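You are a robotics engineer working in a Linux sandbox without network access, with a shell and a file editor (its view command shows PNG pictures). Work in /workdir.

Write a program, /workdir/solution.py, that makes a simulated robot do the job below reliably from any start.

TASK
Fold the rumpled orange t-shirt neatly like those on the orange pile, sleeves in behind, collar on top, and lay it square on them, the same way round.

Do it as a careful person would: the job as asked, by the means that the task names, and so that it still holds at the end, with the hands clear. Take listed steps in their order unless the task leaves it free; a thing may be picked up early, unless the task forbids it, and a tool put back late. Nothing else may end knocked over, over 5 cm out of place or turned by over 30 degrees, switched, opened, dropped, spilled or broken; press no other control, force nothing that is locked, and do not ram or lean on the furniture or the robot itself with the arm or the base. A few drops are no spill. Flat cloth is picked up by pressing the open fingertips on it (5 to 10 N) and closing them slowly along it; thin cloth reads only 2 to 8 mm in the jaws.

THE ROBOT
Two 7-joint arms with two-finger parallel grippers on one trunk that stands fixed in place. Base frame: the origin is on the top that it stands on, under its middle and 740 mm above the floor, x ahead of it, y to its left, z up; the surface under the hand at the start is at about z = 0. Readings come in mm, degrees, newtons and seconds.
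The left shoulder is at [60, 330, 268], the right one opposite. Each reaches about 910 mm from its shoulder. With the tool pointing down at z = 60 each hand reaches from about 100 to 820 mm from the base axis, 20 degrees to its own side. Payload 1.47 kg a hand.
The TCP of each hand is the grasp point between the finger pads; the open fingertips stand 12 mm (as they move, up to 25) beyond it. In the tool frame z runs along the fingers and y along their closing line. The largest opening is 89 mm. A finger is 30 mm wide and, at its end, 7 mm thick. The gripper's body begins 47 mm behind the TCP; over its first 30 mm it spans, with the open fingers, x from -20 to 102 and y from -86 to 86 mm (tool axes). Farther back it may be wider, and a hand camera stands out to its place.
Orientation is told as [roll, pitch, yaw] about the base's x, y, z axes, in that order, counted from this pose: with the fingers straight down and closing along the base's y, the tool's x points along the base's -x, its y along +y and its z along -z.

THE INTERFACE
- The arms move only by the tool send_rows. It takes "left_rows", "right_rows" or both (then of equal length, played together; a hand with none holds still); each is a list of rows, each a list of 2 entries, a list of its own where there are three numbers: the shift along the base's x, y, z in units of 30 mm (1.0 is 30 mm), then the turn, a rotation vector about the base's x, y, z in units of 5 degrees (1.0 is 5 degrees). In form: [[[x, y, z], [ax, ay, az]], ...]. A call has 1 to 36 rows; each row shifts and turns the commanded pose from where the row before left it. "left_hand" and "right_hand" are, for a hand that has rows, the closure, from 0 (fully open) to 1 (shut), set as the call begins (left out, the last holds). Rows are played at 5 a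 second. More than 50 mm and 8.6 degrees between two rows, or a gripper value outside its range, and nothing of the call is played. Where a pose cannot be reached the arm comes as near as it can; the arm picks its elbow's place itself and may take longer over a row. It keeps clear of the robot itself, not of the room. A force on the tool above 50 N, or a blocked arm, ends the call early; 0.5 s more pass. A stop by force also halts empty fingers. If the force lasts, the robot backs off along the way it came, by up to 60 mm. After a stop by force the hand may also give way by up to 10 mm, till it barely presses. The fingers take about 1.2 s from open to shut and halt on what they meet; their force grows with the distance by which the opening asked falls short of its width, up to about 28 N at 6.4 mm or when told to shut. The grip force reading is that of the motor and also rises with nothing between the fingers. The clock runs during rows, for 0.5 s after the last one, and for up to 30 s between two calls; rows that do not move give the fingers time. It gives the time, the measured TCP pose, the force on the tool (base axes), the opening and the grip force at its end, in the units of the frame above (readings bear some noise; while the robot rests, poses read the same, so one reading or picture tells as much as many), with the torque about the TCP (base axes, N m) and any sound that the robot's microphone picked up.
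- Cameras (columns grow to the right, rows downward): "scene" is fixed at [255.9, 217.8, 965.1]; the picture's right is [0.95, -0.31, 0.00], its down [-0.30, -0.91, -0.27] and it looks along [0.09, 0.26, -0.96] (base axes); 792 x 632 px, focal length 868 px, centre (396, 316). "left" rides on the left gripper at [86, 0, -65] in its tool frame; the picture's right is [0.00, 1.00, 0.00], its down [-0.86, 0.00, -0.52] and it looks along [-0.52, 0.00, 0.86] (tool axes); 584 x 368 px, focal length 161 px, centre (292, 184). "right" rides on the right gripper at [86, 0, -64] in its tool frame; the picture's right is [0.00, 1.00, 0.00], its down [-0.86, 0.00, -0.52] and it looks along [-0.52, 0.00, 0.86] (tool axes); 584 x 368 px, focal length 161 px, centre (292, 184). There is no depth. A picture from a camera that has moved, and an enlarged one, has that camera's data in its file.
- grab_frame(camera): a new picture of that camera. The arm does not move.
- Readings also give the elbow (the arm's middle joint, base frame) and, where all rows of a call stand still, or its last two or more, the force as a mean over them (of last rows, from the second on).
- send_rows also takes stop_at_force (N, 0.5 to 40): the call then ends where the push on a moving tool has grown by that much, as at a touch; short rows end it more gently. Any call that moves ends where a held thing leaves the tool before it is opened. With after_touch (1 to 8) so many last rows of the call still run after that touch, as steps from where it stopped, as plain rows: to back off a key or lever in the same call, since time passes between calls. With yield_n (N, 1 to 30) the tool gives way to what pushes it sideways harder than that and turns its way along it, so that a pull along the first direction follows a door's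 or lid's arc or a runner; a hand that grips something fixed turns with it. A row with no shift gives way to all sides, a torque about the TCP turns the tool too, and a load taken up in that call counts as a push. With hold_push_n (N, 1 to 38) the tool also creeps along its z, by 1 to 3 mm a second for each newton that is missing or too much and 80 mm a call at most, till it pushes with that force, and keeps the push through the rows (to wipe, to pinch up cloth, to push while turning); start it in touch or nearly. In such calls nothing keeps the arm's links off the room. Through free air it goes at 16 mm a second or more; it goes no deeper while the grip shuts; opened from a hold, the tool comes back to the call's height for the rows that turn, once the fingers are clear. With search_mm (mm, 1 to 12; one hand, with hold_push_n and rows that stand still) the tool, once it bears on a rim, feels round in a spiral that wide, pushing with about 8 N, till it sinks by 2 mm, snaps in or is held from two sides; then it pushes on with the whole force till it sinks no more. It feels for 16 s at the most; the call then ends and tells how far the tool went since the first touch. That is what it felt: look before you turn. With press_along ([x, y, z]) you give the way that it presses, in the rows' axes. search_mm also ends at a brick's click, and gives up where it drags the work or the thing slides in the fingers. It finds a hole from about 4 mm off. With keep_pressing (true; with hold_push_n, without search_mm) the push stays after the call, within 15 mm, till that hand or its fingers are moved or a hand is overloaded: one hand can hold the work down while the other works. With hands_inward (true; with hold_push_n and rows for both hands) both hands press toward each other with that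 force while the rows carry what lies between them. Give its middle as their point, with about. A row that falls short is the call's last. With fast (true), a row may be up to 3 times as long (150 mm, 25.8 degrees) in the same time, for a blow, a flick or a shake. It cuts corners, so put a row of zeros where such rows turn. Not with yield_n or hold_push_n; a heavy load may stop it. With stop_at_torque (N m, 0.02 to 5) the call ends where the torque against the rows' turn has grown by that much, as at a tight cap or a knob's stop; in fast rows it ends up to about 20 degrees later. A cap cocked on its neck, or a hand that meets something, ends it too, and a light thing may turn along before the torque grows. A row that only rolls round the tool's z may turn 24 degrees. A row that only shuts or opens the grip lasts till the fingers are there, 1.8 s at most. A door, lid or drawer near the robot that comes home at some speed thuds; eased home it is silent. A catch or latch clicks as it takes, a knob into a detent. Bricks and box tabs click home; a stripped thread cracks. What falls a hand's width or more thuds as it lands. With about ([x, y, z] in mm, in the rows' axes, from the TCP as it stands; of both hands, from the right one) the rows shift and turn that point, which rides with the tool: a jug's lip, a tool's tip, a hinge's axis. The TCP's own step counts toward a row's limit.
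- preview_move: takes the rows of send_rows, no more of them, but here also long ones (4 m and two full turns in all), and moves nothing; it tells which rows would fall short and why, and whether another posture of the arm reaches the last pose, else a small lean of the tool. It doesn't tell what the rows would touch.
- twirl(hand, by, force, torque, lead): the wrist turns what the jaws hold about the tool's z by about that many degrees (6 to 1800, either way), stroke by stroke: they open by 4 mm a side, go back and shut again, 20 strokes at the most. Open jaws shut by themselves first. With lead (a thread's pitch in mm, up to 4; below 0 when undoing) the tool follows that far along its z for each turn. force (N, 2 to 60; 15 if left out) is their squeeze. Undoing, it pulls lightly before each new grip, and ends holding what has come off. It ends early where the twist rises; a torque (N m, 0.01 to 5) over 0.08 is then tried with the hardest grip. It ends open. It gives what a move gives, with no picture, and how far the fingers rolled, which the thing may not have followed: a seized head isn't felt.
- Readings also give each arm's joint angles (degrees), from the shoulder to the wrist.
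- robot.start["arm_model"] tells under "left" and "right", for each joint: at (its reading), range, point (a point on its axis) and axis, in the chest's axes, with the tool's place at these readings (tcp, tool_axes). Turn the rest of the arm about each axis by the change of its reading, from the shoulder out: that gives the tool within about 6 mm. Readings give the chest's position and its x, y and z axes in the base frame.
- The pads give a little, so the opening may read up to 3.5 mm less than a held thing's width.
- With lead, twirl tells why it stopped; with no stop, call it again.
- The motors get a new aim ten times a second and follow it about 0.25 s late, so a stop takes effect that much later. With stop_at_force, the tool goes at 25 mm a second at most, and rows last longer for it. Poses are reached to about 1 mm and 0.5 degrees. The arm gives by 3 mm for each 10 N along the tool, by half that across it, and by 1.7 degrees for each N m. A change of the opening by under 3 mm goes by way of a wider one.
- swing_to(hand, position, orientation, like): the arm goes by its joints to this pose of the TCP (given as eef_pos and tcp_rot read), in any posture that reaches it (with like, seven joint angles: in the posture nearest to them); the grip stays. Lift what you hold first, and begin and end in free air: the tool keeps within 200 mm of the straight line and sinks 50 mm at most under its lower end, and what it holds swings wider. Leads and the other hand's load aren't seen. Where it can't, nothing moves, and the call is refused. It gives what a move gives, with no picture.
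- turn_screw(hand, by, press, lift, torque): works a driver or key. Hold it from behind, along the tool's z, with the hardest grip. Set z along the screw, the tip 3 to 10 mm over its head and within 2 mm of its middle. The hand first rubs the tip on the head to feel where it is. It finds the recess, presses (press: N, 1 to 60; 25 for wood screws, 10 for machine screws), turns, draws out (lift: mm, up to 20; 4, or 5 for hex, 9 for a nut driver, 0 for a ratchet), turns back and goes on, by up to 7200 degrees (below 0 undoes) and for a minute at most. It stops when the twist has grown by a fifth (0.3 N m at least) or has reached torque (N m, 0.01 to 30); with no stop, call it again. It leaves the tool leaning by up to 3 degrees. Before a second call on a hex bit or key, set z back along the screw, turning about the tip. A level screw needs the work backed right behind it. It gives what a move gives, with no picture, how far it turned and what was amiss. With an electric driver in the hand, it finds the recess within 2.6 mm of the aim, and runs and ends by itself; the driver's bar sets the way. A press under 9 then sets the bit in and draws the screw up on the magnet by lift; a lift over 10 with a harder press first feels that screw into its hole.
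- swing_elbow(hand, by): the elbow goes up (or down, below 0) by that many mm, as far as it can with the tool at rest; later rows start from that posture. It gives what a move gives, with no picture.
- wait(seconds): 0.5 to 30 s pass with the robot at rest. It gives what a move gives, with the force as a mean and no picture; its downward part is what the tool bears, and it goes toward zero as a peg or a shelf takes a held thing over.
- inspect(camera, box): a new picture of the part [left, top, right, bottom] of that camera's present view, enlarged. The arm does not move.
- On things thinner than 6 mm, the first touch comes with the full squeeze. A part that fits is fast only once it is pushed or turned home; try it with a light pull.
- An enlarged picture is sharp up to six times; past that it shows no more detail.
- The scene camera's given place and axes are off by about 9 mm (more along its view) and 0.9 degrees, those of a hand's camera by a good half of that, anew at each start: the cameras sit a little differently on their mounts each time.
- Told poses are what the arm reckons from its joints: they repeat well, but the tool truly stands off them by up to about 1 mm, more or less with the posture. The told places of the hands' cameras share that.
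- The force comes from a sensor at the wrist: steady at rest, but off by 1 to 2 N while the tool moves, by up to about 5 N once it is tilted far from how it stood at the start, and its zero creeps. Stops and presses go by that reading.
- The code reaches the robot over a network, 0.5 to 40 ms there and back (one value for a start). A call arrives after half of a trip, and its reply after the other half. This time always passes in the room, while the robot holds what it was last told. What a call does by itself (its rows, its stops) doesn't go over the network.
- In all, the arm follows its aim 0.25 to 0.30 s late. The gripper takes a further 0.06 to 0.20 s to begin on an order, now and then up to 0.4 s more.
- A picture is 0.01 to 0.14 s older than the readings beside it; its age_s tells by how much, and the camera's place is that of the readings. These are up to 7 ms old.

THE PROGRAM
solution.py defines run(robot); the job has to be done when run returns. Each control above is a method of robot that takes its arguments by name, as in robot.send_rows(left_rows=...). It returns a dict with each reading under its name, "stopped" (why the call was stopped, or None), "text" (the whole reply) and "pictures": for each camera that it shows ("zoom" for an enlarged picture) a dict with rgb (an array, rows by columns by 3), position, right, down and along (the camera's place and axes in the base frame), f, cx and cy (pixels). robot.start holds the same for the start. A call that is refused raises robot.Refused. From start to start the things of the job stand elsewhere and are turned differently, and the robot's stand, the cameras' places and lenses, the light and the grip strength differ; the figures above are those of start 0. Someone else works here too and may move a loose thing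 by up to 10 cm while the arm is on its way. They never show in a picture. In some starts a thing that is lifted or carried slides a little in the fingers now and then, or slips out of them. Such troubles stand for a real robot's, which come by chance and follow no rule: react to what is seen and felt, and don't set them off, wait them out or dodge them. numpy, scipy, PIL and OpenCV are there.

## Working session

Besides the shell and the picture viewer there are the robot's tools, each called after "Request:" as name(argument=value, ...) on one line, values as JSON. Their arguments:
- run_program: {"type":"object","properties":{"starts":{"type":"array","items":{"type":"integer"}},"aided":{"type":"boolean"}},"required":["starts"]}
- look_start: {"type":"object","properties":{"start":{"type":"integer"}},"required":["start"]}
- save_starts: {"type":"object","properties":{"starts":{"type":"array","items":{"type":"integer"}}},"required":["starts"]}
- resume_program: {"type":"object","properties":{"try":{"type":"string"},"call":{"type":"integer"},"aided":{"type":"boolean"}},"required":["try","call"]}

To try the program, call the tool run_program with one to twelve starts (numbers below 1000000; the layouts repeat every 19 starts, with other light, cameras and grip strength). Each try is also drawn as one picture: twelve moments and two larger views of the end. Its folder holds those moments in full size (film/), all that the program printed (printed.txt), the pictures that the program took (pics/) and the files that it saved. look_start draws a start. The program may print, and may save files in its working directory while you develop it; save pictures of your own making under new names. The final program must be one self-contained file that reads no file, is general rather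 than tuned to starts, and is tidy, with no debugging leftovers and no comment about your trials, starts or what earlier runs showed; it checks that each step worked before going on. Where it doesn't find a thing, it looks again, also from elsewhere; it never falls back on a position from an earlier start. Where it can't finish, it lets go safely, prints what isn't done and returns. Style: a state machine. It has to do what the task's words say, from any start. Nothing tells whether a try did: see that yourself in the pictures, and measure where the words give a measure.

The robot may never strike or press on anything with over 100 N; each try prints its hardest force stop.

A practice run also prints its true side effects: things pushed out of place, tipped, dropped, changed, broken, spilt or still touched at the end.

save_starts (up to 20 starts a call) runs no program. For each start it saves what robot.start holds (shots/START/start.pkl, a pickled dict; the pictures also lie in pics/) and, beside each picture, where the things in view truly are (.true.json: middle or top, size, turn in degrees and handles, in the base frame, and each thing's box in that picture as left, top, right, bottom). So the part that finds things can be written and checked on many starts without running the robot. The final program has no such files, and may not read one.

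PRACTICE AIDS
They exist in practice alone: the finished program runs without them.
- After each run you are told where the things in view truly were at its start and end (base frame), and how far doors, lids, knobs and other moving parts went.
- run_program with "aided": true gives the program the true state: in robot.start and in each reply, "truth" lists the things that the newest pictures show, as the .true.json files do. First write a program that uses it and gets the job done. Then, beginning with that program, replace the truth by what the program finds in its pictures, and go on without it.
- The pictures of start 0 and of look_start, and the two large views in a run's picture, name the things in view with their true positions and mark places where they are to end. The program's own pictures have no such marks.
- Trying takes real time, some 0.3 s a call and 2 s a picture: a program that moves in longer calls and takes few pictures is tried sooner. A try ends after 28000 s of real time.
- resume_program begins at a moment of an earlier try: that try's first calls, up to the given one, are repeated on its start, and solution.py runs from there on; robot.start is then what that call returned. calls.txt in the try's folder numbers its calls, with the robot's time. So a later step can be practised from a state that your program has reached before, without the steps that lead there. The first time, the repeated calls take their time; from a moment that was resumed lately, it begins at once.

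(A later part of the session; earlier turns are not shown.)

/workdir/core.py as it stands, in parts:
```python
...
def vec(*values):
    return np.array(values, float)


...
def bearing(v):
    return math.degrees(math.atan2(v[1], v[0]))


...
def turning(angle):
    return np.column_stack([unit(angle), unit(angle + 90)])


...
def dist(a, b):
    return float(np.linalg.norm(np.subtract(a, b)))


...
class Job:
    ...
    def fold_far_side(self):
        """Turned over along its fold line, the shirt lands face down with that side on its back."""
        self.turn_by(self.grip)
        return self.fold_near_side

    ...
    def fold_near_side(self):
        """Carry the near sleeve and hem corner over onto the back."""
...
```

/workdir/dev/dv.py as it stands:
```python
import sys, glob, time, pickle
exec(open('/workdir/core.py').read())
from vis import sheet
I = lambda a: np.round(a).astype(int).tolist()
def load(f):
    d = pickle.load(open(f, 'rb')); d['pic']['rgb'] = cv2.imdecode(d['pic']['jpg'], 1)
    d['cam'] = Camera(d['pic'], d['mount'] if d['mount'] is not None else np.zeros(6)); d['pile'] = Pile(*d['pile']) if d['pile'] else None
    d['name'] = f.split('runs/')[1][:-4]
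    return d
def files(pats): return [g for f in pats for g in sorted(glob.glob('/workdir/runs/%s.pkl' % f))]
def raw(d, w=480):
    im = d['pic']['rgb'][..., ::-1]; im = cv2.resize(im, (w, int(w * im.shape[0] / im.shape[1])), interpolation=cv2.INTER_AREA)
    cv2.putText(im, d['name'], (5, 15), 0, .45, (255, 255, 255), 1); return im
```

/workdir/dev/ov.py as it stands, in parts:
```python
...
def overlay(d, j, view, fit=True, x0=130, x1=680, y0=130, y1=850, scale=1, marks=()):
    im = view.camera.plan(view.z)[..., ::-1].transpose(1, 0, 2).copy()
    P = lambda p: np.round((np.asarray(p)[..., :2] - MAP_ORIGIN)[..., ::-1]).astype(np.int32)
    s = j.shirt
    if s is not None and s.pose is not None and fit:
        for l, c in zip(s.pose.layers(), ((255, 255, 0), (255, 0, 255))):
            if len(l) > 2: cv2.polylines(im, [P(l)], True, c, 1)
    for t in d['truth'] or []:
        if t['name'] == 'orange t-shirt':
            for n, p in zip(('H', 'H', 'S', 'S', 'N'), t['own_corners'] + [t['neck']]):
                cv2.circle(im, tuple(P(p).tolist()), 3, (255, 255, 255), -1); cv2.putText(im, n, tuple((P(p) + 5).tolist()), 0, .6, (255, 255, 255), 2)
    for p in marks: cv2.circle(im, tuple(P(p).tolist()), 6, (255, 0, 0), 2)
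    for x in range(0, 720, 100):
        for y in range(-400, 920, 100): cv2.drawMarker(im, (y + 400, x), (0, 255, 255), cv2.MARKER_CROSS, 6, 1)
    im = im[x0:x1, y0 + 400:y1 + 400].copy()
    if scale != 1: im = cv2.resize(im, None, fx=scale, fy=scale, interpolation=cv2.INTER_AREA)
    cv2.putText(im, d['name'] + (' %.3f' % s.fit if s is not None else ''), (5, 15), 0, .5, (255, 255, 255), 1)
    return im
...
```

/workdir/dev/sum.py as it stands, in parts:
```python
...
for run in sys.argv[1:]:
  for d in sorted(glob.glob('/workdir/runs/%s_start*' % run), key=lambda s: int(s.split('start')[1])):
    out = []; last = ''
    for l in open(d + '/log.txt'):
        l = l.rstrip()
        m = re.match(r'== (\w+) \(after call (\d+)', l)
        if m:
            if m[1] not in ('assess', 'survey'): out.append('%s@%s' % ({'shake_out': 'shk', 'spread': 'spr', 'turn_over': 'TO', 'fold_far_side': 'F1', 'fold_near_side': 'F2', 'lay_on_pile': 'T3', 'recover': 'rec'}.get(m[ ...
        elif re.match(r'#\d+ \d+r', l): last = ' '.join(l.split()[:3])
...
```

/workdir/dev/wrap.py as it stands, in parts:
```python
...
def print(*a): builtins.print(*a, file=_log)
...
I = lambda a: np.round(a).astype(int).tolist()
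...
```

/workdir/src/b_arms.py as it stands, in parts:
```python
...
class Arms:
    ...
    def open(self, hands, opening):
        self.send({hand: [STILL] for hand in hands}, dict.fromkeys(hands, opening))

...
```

View /workdir/pics/b.jpg

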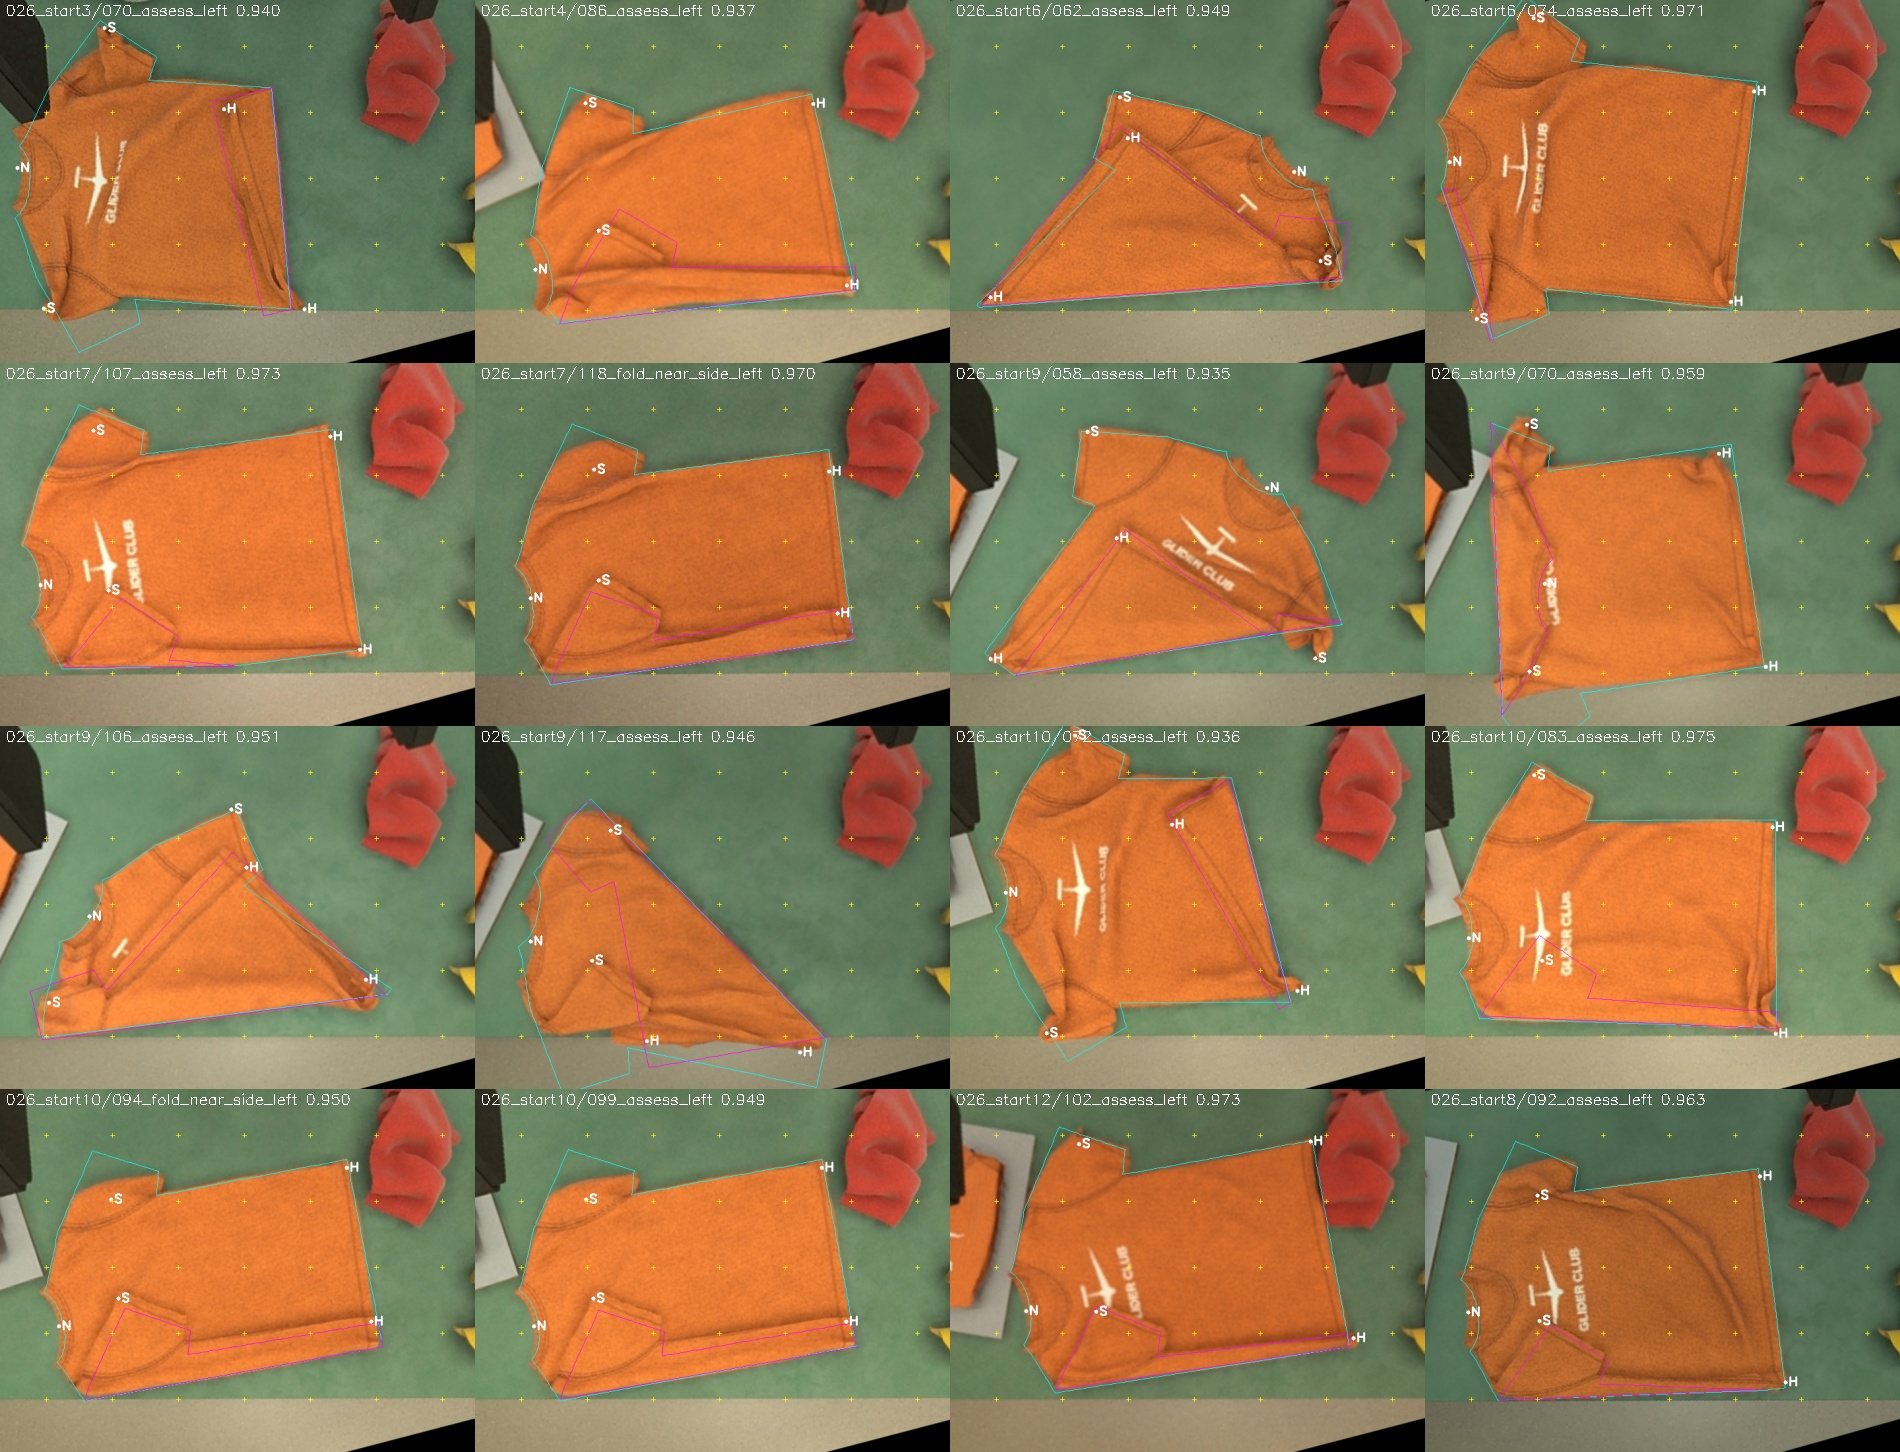

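```bash
cd /workdir/dev; cat > land.py <<'E'
from ov import *
import re
for dd in sorted(glob.glob('/workdir/runs/%s_start*' % sys.argv[1])):
    L = open(dd + '/log.txt').read().split('\n'); st = None; last = None; rel = None; grip = None
    for i, l in enumerate(L):
        m = re.match(r'== (\w+)', l)
        if m:
            if m[1] in ('turn_over', 'fold_far_side', 'fold_near_side', 'lay_on_pile'): prev = st; st = m[1]
        if l.startswith('   grip [['): grip = eval(l[8:l.rindex(']') + 1])
        m = re.search(r'L (\[.*?\]) F.*? w(2[2-6])\.\d.*R (\[.*?\]) F.*? w2[2-6]', l)
        if m and eval(m[1])[2] < 45: rel = (st, vec(*eval(m[1])), vec(*eval(m[3])), grip)
        m = re.search(r'picture (\d+_(assess|fold_near_side|lay_on_pile)_left)', l)
        if m:
            d = pickle.load(open(dd + '/' + m[1] + '.pkl', 'rb')); t = [t for t in d['truth'] if t['name'] == 'orange t-shirt']
            if t and (rel or m[2] == 'lay_on_pile'):
                t = t[0]
                if rel and rel[0] in ('turn_over', 'fold_far_side'):
                    ax = bearing(rel[1] - rel[2]); loc = lambda p: I((vec(*p[:2]) - rel[2][:2]) @ turning(ax))
                    print(dd[-9:], m[1][:3], rel[0][:6], rel[3][2], 'R', I(rel[2][:2]), 'ax %.0f w %.0f' % (ax, dist(rel[1][:2], rel[2][:2])), 'top', t['top_z'], 'N', loc(t['neck']), 'H', sorted((loc(p) for p in t['own_corners'][:2]), key=lambda p: p[1]), 'S', sorted((loc(p) for p in t['own_corners'][2:]), key=lambda p: p[1]))
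                else: print(dd[-9:], m[1], 'top', t['top_z'], [p[2] for p in t['own_corners']])
            rel = None
E
python3 land.py 026 | sort -k3,4 -s
```

```text
26_start0 104 fold_f [100, 38] R [572, 238] ax 96 w 441 top 29.0 N [-19, 70] H [[452, 39], [443, 266]] S [[82, 114], [77, 317]]
26_start1 105 fold_f [100, 38] R [575, 230] ax 94 w 452 top 28.0 N [-18, 73] H [[462, 21], [447, 259]] S [[84, 116], [92, 299]]
6_start10 094 fold_f [100, 38] R [572, 249] ax 98 w 441 top 27.0 N [-18, 86] H [[451, 29], [446, 265]] S [[76, 116], [86, 266]]
26_start5 106 fold_f [100, 38] R [579, 273] ax 102 w 444 top 28.0 N [-13, 69] H [[448, 39], [447, 257]] S [[75, 122], [81, 317]]
26_start6 085 fold_f [100, 38] R [576, 232] ax 94 w 444 top 27.0 N [-18, 94] H [[454, 35], [454, 264]] S [[87, 132], [103, 327]]
26_start7 118 fold_f [100, 38] R [575, 232] ax 94 w 450 top 29.0 N [-12, 90] H [[450, 35], [452, 250]] S [[93, 110], [97, 278]]
26_start8 103 fold_f [100, 38] R [580, 231] ax 94 w 445 top 27.0 N [-18, 70] H [[458, 33], [442, 262]] S [[84, 130], [90, 305]]
26_start7 084_assess_left top 27.0 [8.0, 15.0, 6.0, 14.0]
26_start5 115_lay_on_pile_left top 31.0 [14.0, 7.0, 6.0, 26.0]
26_start1 114_lay_on_pile_left top 34.0 [20.0, 7.0, 6.0, 22.0]
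26_start8 058_assess_left top 34.0 [17.0, 16.0, 5.0, 11.0]
26_start6 094_lay_on_pile_left top 35.0 [20.0, 18.0, 5.0, 32.0]
26_start9 058_assess_left top 35.0 [12.0, 12.0, 10.0, 7.0]
26_start8 112_lay_on_pile_left top 36.0 [19.0, 7.0, 14.0, 16.0]
26_start2 058_assess_left top 42.0 [11.0, 19.0, 28.0, 4.0]
26_start1 058_assess_left top 43.0 [2.0, 16.0, 11.0, 9.0]
26_start5 060_assess_left top 44.0 [2.0, 16.0, 34.0, 5.0]
26_start7 062_assess_left top 45.0 [2.0, 4.0, 13.0, 5.0]
26_start4 075_assess_left top 46.0 [1.0, 2.0, 6.0, 2.0]
26_start0 058_assess_left top 51.0 [2.0, 21.0, 30.0, 8.0]
26_start6 105_lay_on_pile_left top 531.0 [65.0, 72.0, 399.0, 385.0]
26_start5 122_lay_on_pile_left top 536.0 [75.0, 79.0, 408.0, 398.0]
26_start1 121_lay_on_pile_left top 539.0 [48.0, 76.0, 416.0, 348.0]
6_start10 058_assess_left top 54.0 [17.0, 14.0, 33.0, 2.0]
26_start6 062_assess_left top 54.0 [17.0, 16.0, 32.0, 3.0]
26_start3 058_assess_left top 60.0 [8.0, 22.0, 26.0, 5.0]
6_start12 064_assess_left top 63.0 [4.0, 12.0, 31.0, 2.0]
26_start0 082 turn_o [142, 53] R [573, 255] ax 94 w 420 top 24.0 N [-40, 107] H [[436, -10], [421, 299]] S [[82, 96], [64, 365]]
26_start0 093 turn_o [142, 53] R [573, 257] ax 94 w 418 top 28.0 N [-53, 103] H [[433, 1], [406, 312]] S [[66, 102], [49, 325]]
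26_start1 092 turn_o [142, 53] R [575, 231] ax 92 w 424 top 26.0 N [-49, 100] H [[435, -4], [404, 294]] S [[72, 111], [52, 325]]
6_start10 083 turn_o [142, 53] R [559, 240] ax 88 w 418 top 32.0 N [-47, 107] H [[422, -25], [408, 288]] S [[65, 76], [45, 356]]
6_start10 110 turn_o [142, 53] R [559, 240] ax 88 w 429 top 23.0 N [-38, 102] H [[445, -5], [407, 308]] S [[69, 104], [62, 308]]
6_start12 091 turn_o [142, 53] R [570, 289] ax 98 w 453 top 32.0 N [-25, 80] H [[461, 0], [412, 309]] S [[97, 106], [48, 312]]
6_start12 102 turn_o [142, 53] R [571, 292] ax 98 w 438 top 24.0 N [-32, 110] H [[454, 3], [429, 307]] S [[72, 95], [81, 350]]
26_start2 103 turn_o [142, 53] R [568, 234] ax 95 w 434 top 33.0 N [424, 210] H [[-15, -10], [179, 33]] S [[518, 28], [162, 316]]
26_start3 111 turn_o [142, 53] R [572, 232] ax 95 w 437 top 36.0 N [-1, 121] H [[457, 44], [350, 170]] S [[2, 79], [239, 253]]
26_start3 122 turn_o [142, 53] R [577, 231] ax 92 w 412 top 32.0 N [-17, 147] H [[394, 77], [386, 223]] S [[36, 74], [144, 339]]
26_start4 086 turn_o [142, 53] R [558, 248] ax 88 w 440 top 28.0 N [-28, 19] H [[445, 11], [385, 284]] S [[66, 81], [40, 274]]
26_start4 117 turn_o [142, 53] R [566, 243] ax 95 w 413 top 38.0 N [416, 49] H [[41, 36], [3, 38]] S [[411, 114], [264, 250]]
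26_start5 084 turn_o [142, 53] R [582, 276] ax 96 w 373 top 40.0 N [70, 61] H [[398, 40], [386, 294]] S [[78, 107], [27, 317]]
26_start7 096 turn_o [142, 53] R [575, 231] ax 92 w 407 top 29.0 N [-30, 127] H [[397, -28], [421, 285]] S [[67, 95], [47, 321]]
26_start7 107 turn_o [142, 53] R [575, 231] ax 92 w 437 top 31.0 N [-36, 110] H [[444, -3], [409, 321]] S [[66, 99], [51, 342]]
26_start8 092 turn_o [142, 53] R [579, 244] ax 92 w 415 top 37.0 N [-45, 113] H [[432, -10], [403, 304]] S [[62, 96], [66, 286]]
26_start9 117 turn_o [142, 53] R [576, 246] ax 90 w 396 top 36.0 N [-32, 120] H [[376, -49], [144, -31]] S [[61, 91], [90, 288]]
26_start0 071 turn_o [175, 72] R [573, 267] ax 96 w 366 top 44.0 N [23, 173] H [[363, -17], [384, 256]] S [[-11, 7], [74, 392]]
26_start1 070 turn_o [175, 72] R [576, 231] ax 92 w 375 top 35.0 N [34, 102] H [[360, -45], [371, 259]] S [[1, -41], [13, 359]]
26_start5 073 turn_o [175, 72] R [579, 277] ax 96 w 364 top 35.0 N [58, 178] H [[362, -36], [323, 212]] S [[-23, -27], [76, 397]]
26_start8 070 turn_o [175, 72] R [580, 256] ax 94 w 385 top 44.0 N [46, 98] H [[378, -40], [343, 297]] S [[14, -35], [0, 353]]
26_start9 070 turn_o [175, 72] R [575, 264] ax 94 w 369 top 35.0 N [55, 107] H [[380, -42], [332, 285]] S [[22, -24], [45, 350]]
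26_start9 088 turn_o [175, 72] R [571, 237] ax 95 w 427 top 45.0 N [237, 33] H [[-13, 13], [151, 157]] S [[485, -37], [-21, -12]]
26_start9 106 turn_o [175, 72] R [574, 215] ax 95 w 473 top 33.0 N [64, 151] H [[472, 18], [307, 204]] S [[-9, 26], [292, 293]]
26_start1 081 turn_o [210, 94] R [575, 250] ax 94 w 394 top 37.0 N [-24, 155] H [[403, -22], [430, 314]] S [[50, 46], [47, 264]]
6_start10 072 turn_o [210, 94] R [573, 282] ax 100 w 374 top 33.0 N [-35, 200] H [[376, -22], [231, 259]] S [[-10, -21], [109, 417]]
6_start12 080 turn_o [210, 94] R [571, 288] ax 96 w 355 top 43.0 N [4, 217] H [[358, -45], [403, 261]] S [[-24, -15], [83, 358]]
26_start2 072 turn_o [210, 94] R [570, 292] ax 101 w 374 top 41.0 N [1, 214] H [[376, -31], [262, 234]] S [[-20, -14], [116, 417]]
26_start2 115 turn_o [210, 94] R [572, 292] ax 102 w 384 top 55.0 N [-2, 171] H [[380, -35], [395, 301]] S [[-13, -2], [64, 399]]
26_start3 070 turn_o [210, 94] R [577, 231] ax 92 w 346 top 40.0 N [-68, 195] H [[359, -33], [248, 274]] S [[-36, -19], [71, 403]]
26_start5 095 turn_o [210, 94] R [579, 298] ax 101 w 387 top 39.0 N [-59, 140] H [[395, -13], [387, 308]] S [[19, 59], [53, 287]]
26_start6 074 turn_o [210, 94] R [576, 231] ax 92 w 363 top 32.0 N [-56, 203] H [[361, -25], [409, 292]] S [[-24, -36], [79, 416]]
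26_start8 081 turn_o [210, 94] R [580, 264] ax 96 w 377 top 39.0 N [60, 133] H [[392, -30], [409, 310]] S [[25, 65], [46, 306]]
```

```bash
cd /workdir; ls src dev runs | tail -70 | tr '\n' ' '; echo; for k in 6 1; do grep pile runs/026_start$k/log.txt | head -1; sed -n '/== lay_on_pile/,/== check/p' runs/026_start$k/log.txt | cut -c1-170; done; cd dev; cat > f1err.py <<'E'
from ov import *
import re
for dd in sorted(glob.glob('/workdir/runs/%s_start*' % sys.argv[1])):
    T = open(dd + '/log.txt').read()
    for m in re.finditer(r'picture (\d+_assess_left)\n   area.*\n== fold_far_side.*\n   grip (\[.*\]).*\n((?:[#  ].*\n)+)== fold_near_side.*\n(?:#.*\n)+   strip angle \S+ wav \S+ collar (\S+).*widths (.*)', T):
        d = pickle.load(open(dd + '/' + m[1] + '.pkl', 'rb')); t = [t for t in d['truth'] if t['name'] == 'orange t-shirt'][0]
        g = np.array(eval(m[2]), float); N = vec(*t['neck'][:2]); H = np.array(sorted(t['own_corners'][:2]))[:, :2]
        ax = bearing(H.mean(0) - N); loc = lambda p, o: I((p - o) @ turning(ax))
        w = re.findall(r'w([\d.]+) ex', m[3].split('\n')[2])
        print(dd[-9:], 'top rel neck', loc(g[0], N), 'hem rel corner', loc(g[1], H[0]), 'ax %.0f' % ax, 'jaws', w, 'collar', m[4], m[5])
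E
python3 f1err.py 026
```

```text
ov2.py pile_test.py raw.py show.py sum.py t3mock.py vis.py wrap.py  runs: 002_start17 003_start0 004_start0 004_start1 005_start0 005_start1 006_start0 006_start1 006_start2 006_start3 007_start0 007_start1 007_start2 008_start2 009_start2 010_start2 011_start2 012_start2 013_start2 014_start2 015_start2 016_start2 017_start2 018_start2 019_start2 020_start2 021_start2 022_start2 023_start4 023_start5 023_start6 024_start4 024_start5 024_start6 024_start7 025_start0 025_start1 025_start12 025_start2 025_start3 025_start4 025_start5 025_start8 026_start0 026_start1 026_start10 026_start12 026_start2 026_start3 026_start4 026_start5 026_start6 026_start7 026_start8 026_start9  src: a_vision.py b_arms.py c_job.py 
   pile [306.9 -72.2] [-28.1 217.3 193.7  48.5] edge 601.0 {'left': [2.65, -1.3, 0.26, 0.02, -0.46, -0.12], 'right': [3.14, 1.17, 0.38, -0.23, 0.17, 0.07]}
== lay_on_pile (after call 91)
#92 1199r 205.0s | L [439, 500, 590] F[0.2, -0.1, -0.9] w88.7 ex41 | R [328, -116, 344] F[0.4, -0.1, -0.7] w88.7 ex-32 
#93 picture 093_lay_on_pile_right
#94 picture 094_lay_on_pile_left
   strip angle 94.5 wav 2.4 collar 108.6 miss 2.2 len 494 widths [211, 208, 212, 205, 198, 201]
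#95 1207r 208.8s | L [570, 231, 322] F[0.2, -0.1, 0.1] w88.7 ex152 | R [366, 158, 225] F[0.5, -0.1, -0.5] w88.7 ex184 
#96 1213r 211.1s | L [570, 231, 36] F[0.2, 0.2, -0.2] w44.4 ex236 | R [387, 218, 38] F[0.4, -0.2, -0.4] w43.5 ex251 
#97 1229r 212.6s | L [571, 231, 27] F[-1.4, 0.4, 5.5] w44.7 ex240 | R [389, 220, 29] F[-0.9, -0.4, 4.4] w43.5 ex253 hold_push_n
#98 1253r 214.2s | L [571, 231, 28] F[-0.3, 0.7, 6.6] w3.2 ex241 | R [390, 221, 31] F[0.2, 0.5, 5.7] w3.2 ex253 hold_push_n
#99 1311r 219.6s | L [487, 253, 540] F[-0.6, -1.4, -0.4] w3.2 ex109 | R [377, 92, 539] F[0.9, 1.4, -0.6] w2.9 ex131 
#100 1331r 221.5s | L [355, 156, 540] F[-0.5, -0.8, -0.8] w3.2 ex42 | R [256, -9, 541] F[0.8, 0.9, -0.8] w2.9 ex-56 
#101 1342r 222.8s swing right [-56, -285, 539] [-24, -336, 553] 
#102 1352r 223.9s | L [309, 122, 540] F[-0.1, -0.5, -0.4] w3.2 ex24 | R [215, -42, 542] F[0.5, 0.8, -0.8] w2.9 ex-57 
#103 1362r 224.9s swing right [-57, -355, 541] [-31, -382, 547] 
#104 1381r 227.2s | L [242, 70, 542] F[0.1, -0.5, -0.4] w3.2 ex4 | R [155, -92, 542] F[0.3, 0.4, -1.1] w2.9 ex-45 
#105 picture 105_lay_on_pile_left
#106 1431r 232.4s | L [532, -86, 271] F[0.2, -0.3, -0.6] w3.2 ex243 | R [446, -247, 274] F[0.2, 0.1, -0.7] w2.9 ex6 
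#107 1473r 236.3s | L [287, 45, 100] F[-0.3, -1.9, -0.2] w3.2 ex47 | R [198, -124, 99] F[1.2, 1.3, 0.0] w2.9 ex-25 
#108 1490r 237.7s | L [288, 45, 100] F[0.1, -0.3, -0.2] w22.3 ex47 | R [198, -124, 99] F[0.2, 0.2, -0.4] w21.5 ex-23 
#109 1506r 239.8s | L [248, 66, 190] F[0.1, -0.4, -0.6] w22.3 ex-56 | R [156, -106, 191] F[0.0, 0.1, -0.9] w21.5 ex-25 
== check (after call 109)
   pile [347.1 -30.5] [ 21.8 220.3 196.4  49.1] edge 600.0 {'left': [1.42, 0.96, 0.3, -0.18, -0.2, -0.14], 'right': [0.73, 3.21, 0.91, -0.04, -0.13, -0.27]}
== lay_on_pile (after call 111)
#112 1584r 262.9s | L [439, 499, 590] F[-0.1, -0.6, 0.2] w88.9 ex38 | R [368, -73, 344] F[0.1, -0.6, 0.2] w88.9 ex85 
#113 picture 113_lay_on_pile_right
#114 picture 114_lay_on_pile_left
   strip angle 96.6 wav 2.5 collar 101.2 miss 3.4 len 492 widths [193, 189, 187, 187, 189, 189]
#115 1589r 266.5s | L [586, 238, 323] F[0.2, 0.0, -0.1] w88.9 ex167 | R [407, 160, 225] F[0.4, 0.1, 0.1] w88.9 ex98 
#116 1594r 268.9s | L [586, 237, 36] F[0.1, -0.1, 0.1] w43.2 ex242 | R [427, 220, 38] F[0.3, -0.1, -0.1] w44.5 ex129 
#117 1606r 270.4s | L [587, 237, 27] F[-0.9, -0.4, 5.3] w43.7 ex247 | R [430, 222, 28] F[-0.8, -0.5, 4.2] w44.7 ex132 hold_push_n
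#118 1651r 276.0s | L [588, 238, 29] F[-0.9, 0.9, 5.8] w3.6 ex247 | R [431, 223, 30] F[-0.4, 0.3, 5.7] w2.9 ex132 hold_push_n
#119 1688r 281.4s | L [478, 242, 541] F[-0.2, -1.3, -0.3] w3.6 ex103 | R [383, 102, 540] F[0.8, 0.8, -0.4] w2.1 ex96 
#120 1710r 285.8s | L [200, -1, 542] F[0.2, -0.5, -0.3] w3.6 ex42 | R [259, -149, 544] F[0.1, -0.3, -0.3] w2.1 ex79 
#121 picture 121_lay_on_pile_left
#122 1717r 287.2s swing right [79, -466, 532] [13, -418, 549] 
#123 1744r 292.2s | L [507, 124, 272] F[-0.1, 0.1, -0.4] w3.6 ex122 | R [566, -26, 275] F[0.0, -0.5, -0.2] w2.1 ex182 
#124 1774r 296.2s | L [249, 20, 100] F[1.0, 0.3, 0.8] w3.6 ex42 | R [309, -129, 102] F[0.2, -0.3, 0.3] w2.1 ex57 
#125 1784r 297.3s | L [249, 20, 100] F[0.0, 0.0, 0.5] w21.6 ex42 | R [309, -129, 102] F[0.0, -0.4, 0.3] w22.1 ex57 
#126 1795r 299.1s | L [209, 4, 137] F[-0.1, 0.5, 0.1] w21.6 ex4 | R [272, -149, 140] F[0.3, -0.6, 0.3] w22.1 ex-1 
#127 1797r 300.2s swing right [-1, -478, 519] [-25, -428, 536] 
#128 1798r 301.3s | L [206, 3, 190] F[0.0, 0.2, -0.1] w21.6 ex-16 | R [271, -156, 192] F[0.2, -0.3, 0.3] w22.1 ex-36 
== check (after call 128)
26_start0 top rel neck [33, 114] hem rel corner [-19, -53] ax 100 jaws ['4.8', '3.6'] collar 92.6 [313, 344, 284, 285, 282, 282]
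26_start1 top rel neck [31, 115] hem rel corner [-11, -33] ax 97 jaws ['4.4', '4.7'] collar 95.4 [298, 343, 293, 283, 290, 291]
6_start10 top rel neck [22, 115] hem rel corner [-16, -47] ax 91 jaws ['4.4', '3.6'] collar 112.7 [305, 319, 292, 292, 291, 287]
26_start5 top rel neck [18, 110] hem rel corner [-16, -46] ax 102 jaws ['3.6', '4.5'] collar 101.0 [310, 341, 288, 284, 283, 281]
26_start6 top rel neck [15, 117] hem rel corner [-14, -47] ax 83 jaws ['3.5', '3.5'] collar 106.8 [314, 352, 297, 286, 287, 292]
26_start7 top rel neck [22, 124] hem rel corner [-12, -40] ax 98 jaws ['3.9', '3.6'] collar 118.9 [316, 350, 302, 297, 296, 293]
26_start8 top rel neck [37, 109] hem rel corner [-17, -46] ax 96 jaws ['4.0', '4.4'] collar 90.8 [301, 339, 285, 287, 287, 286]
```

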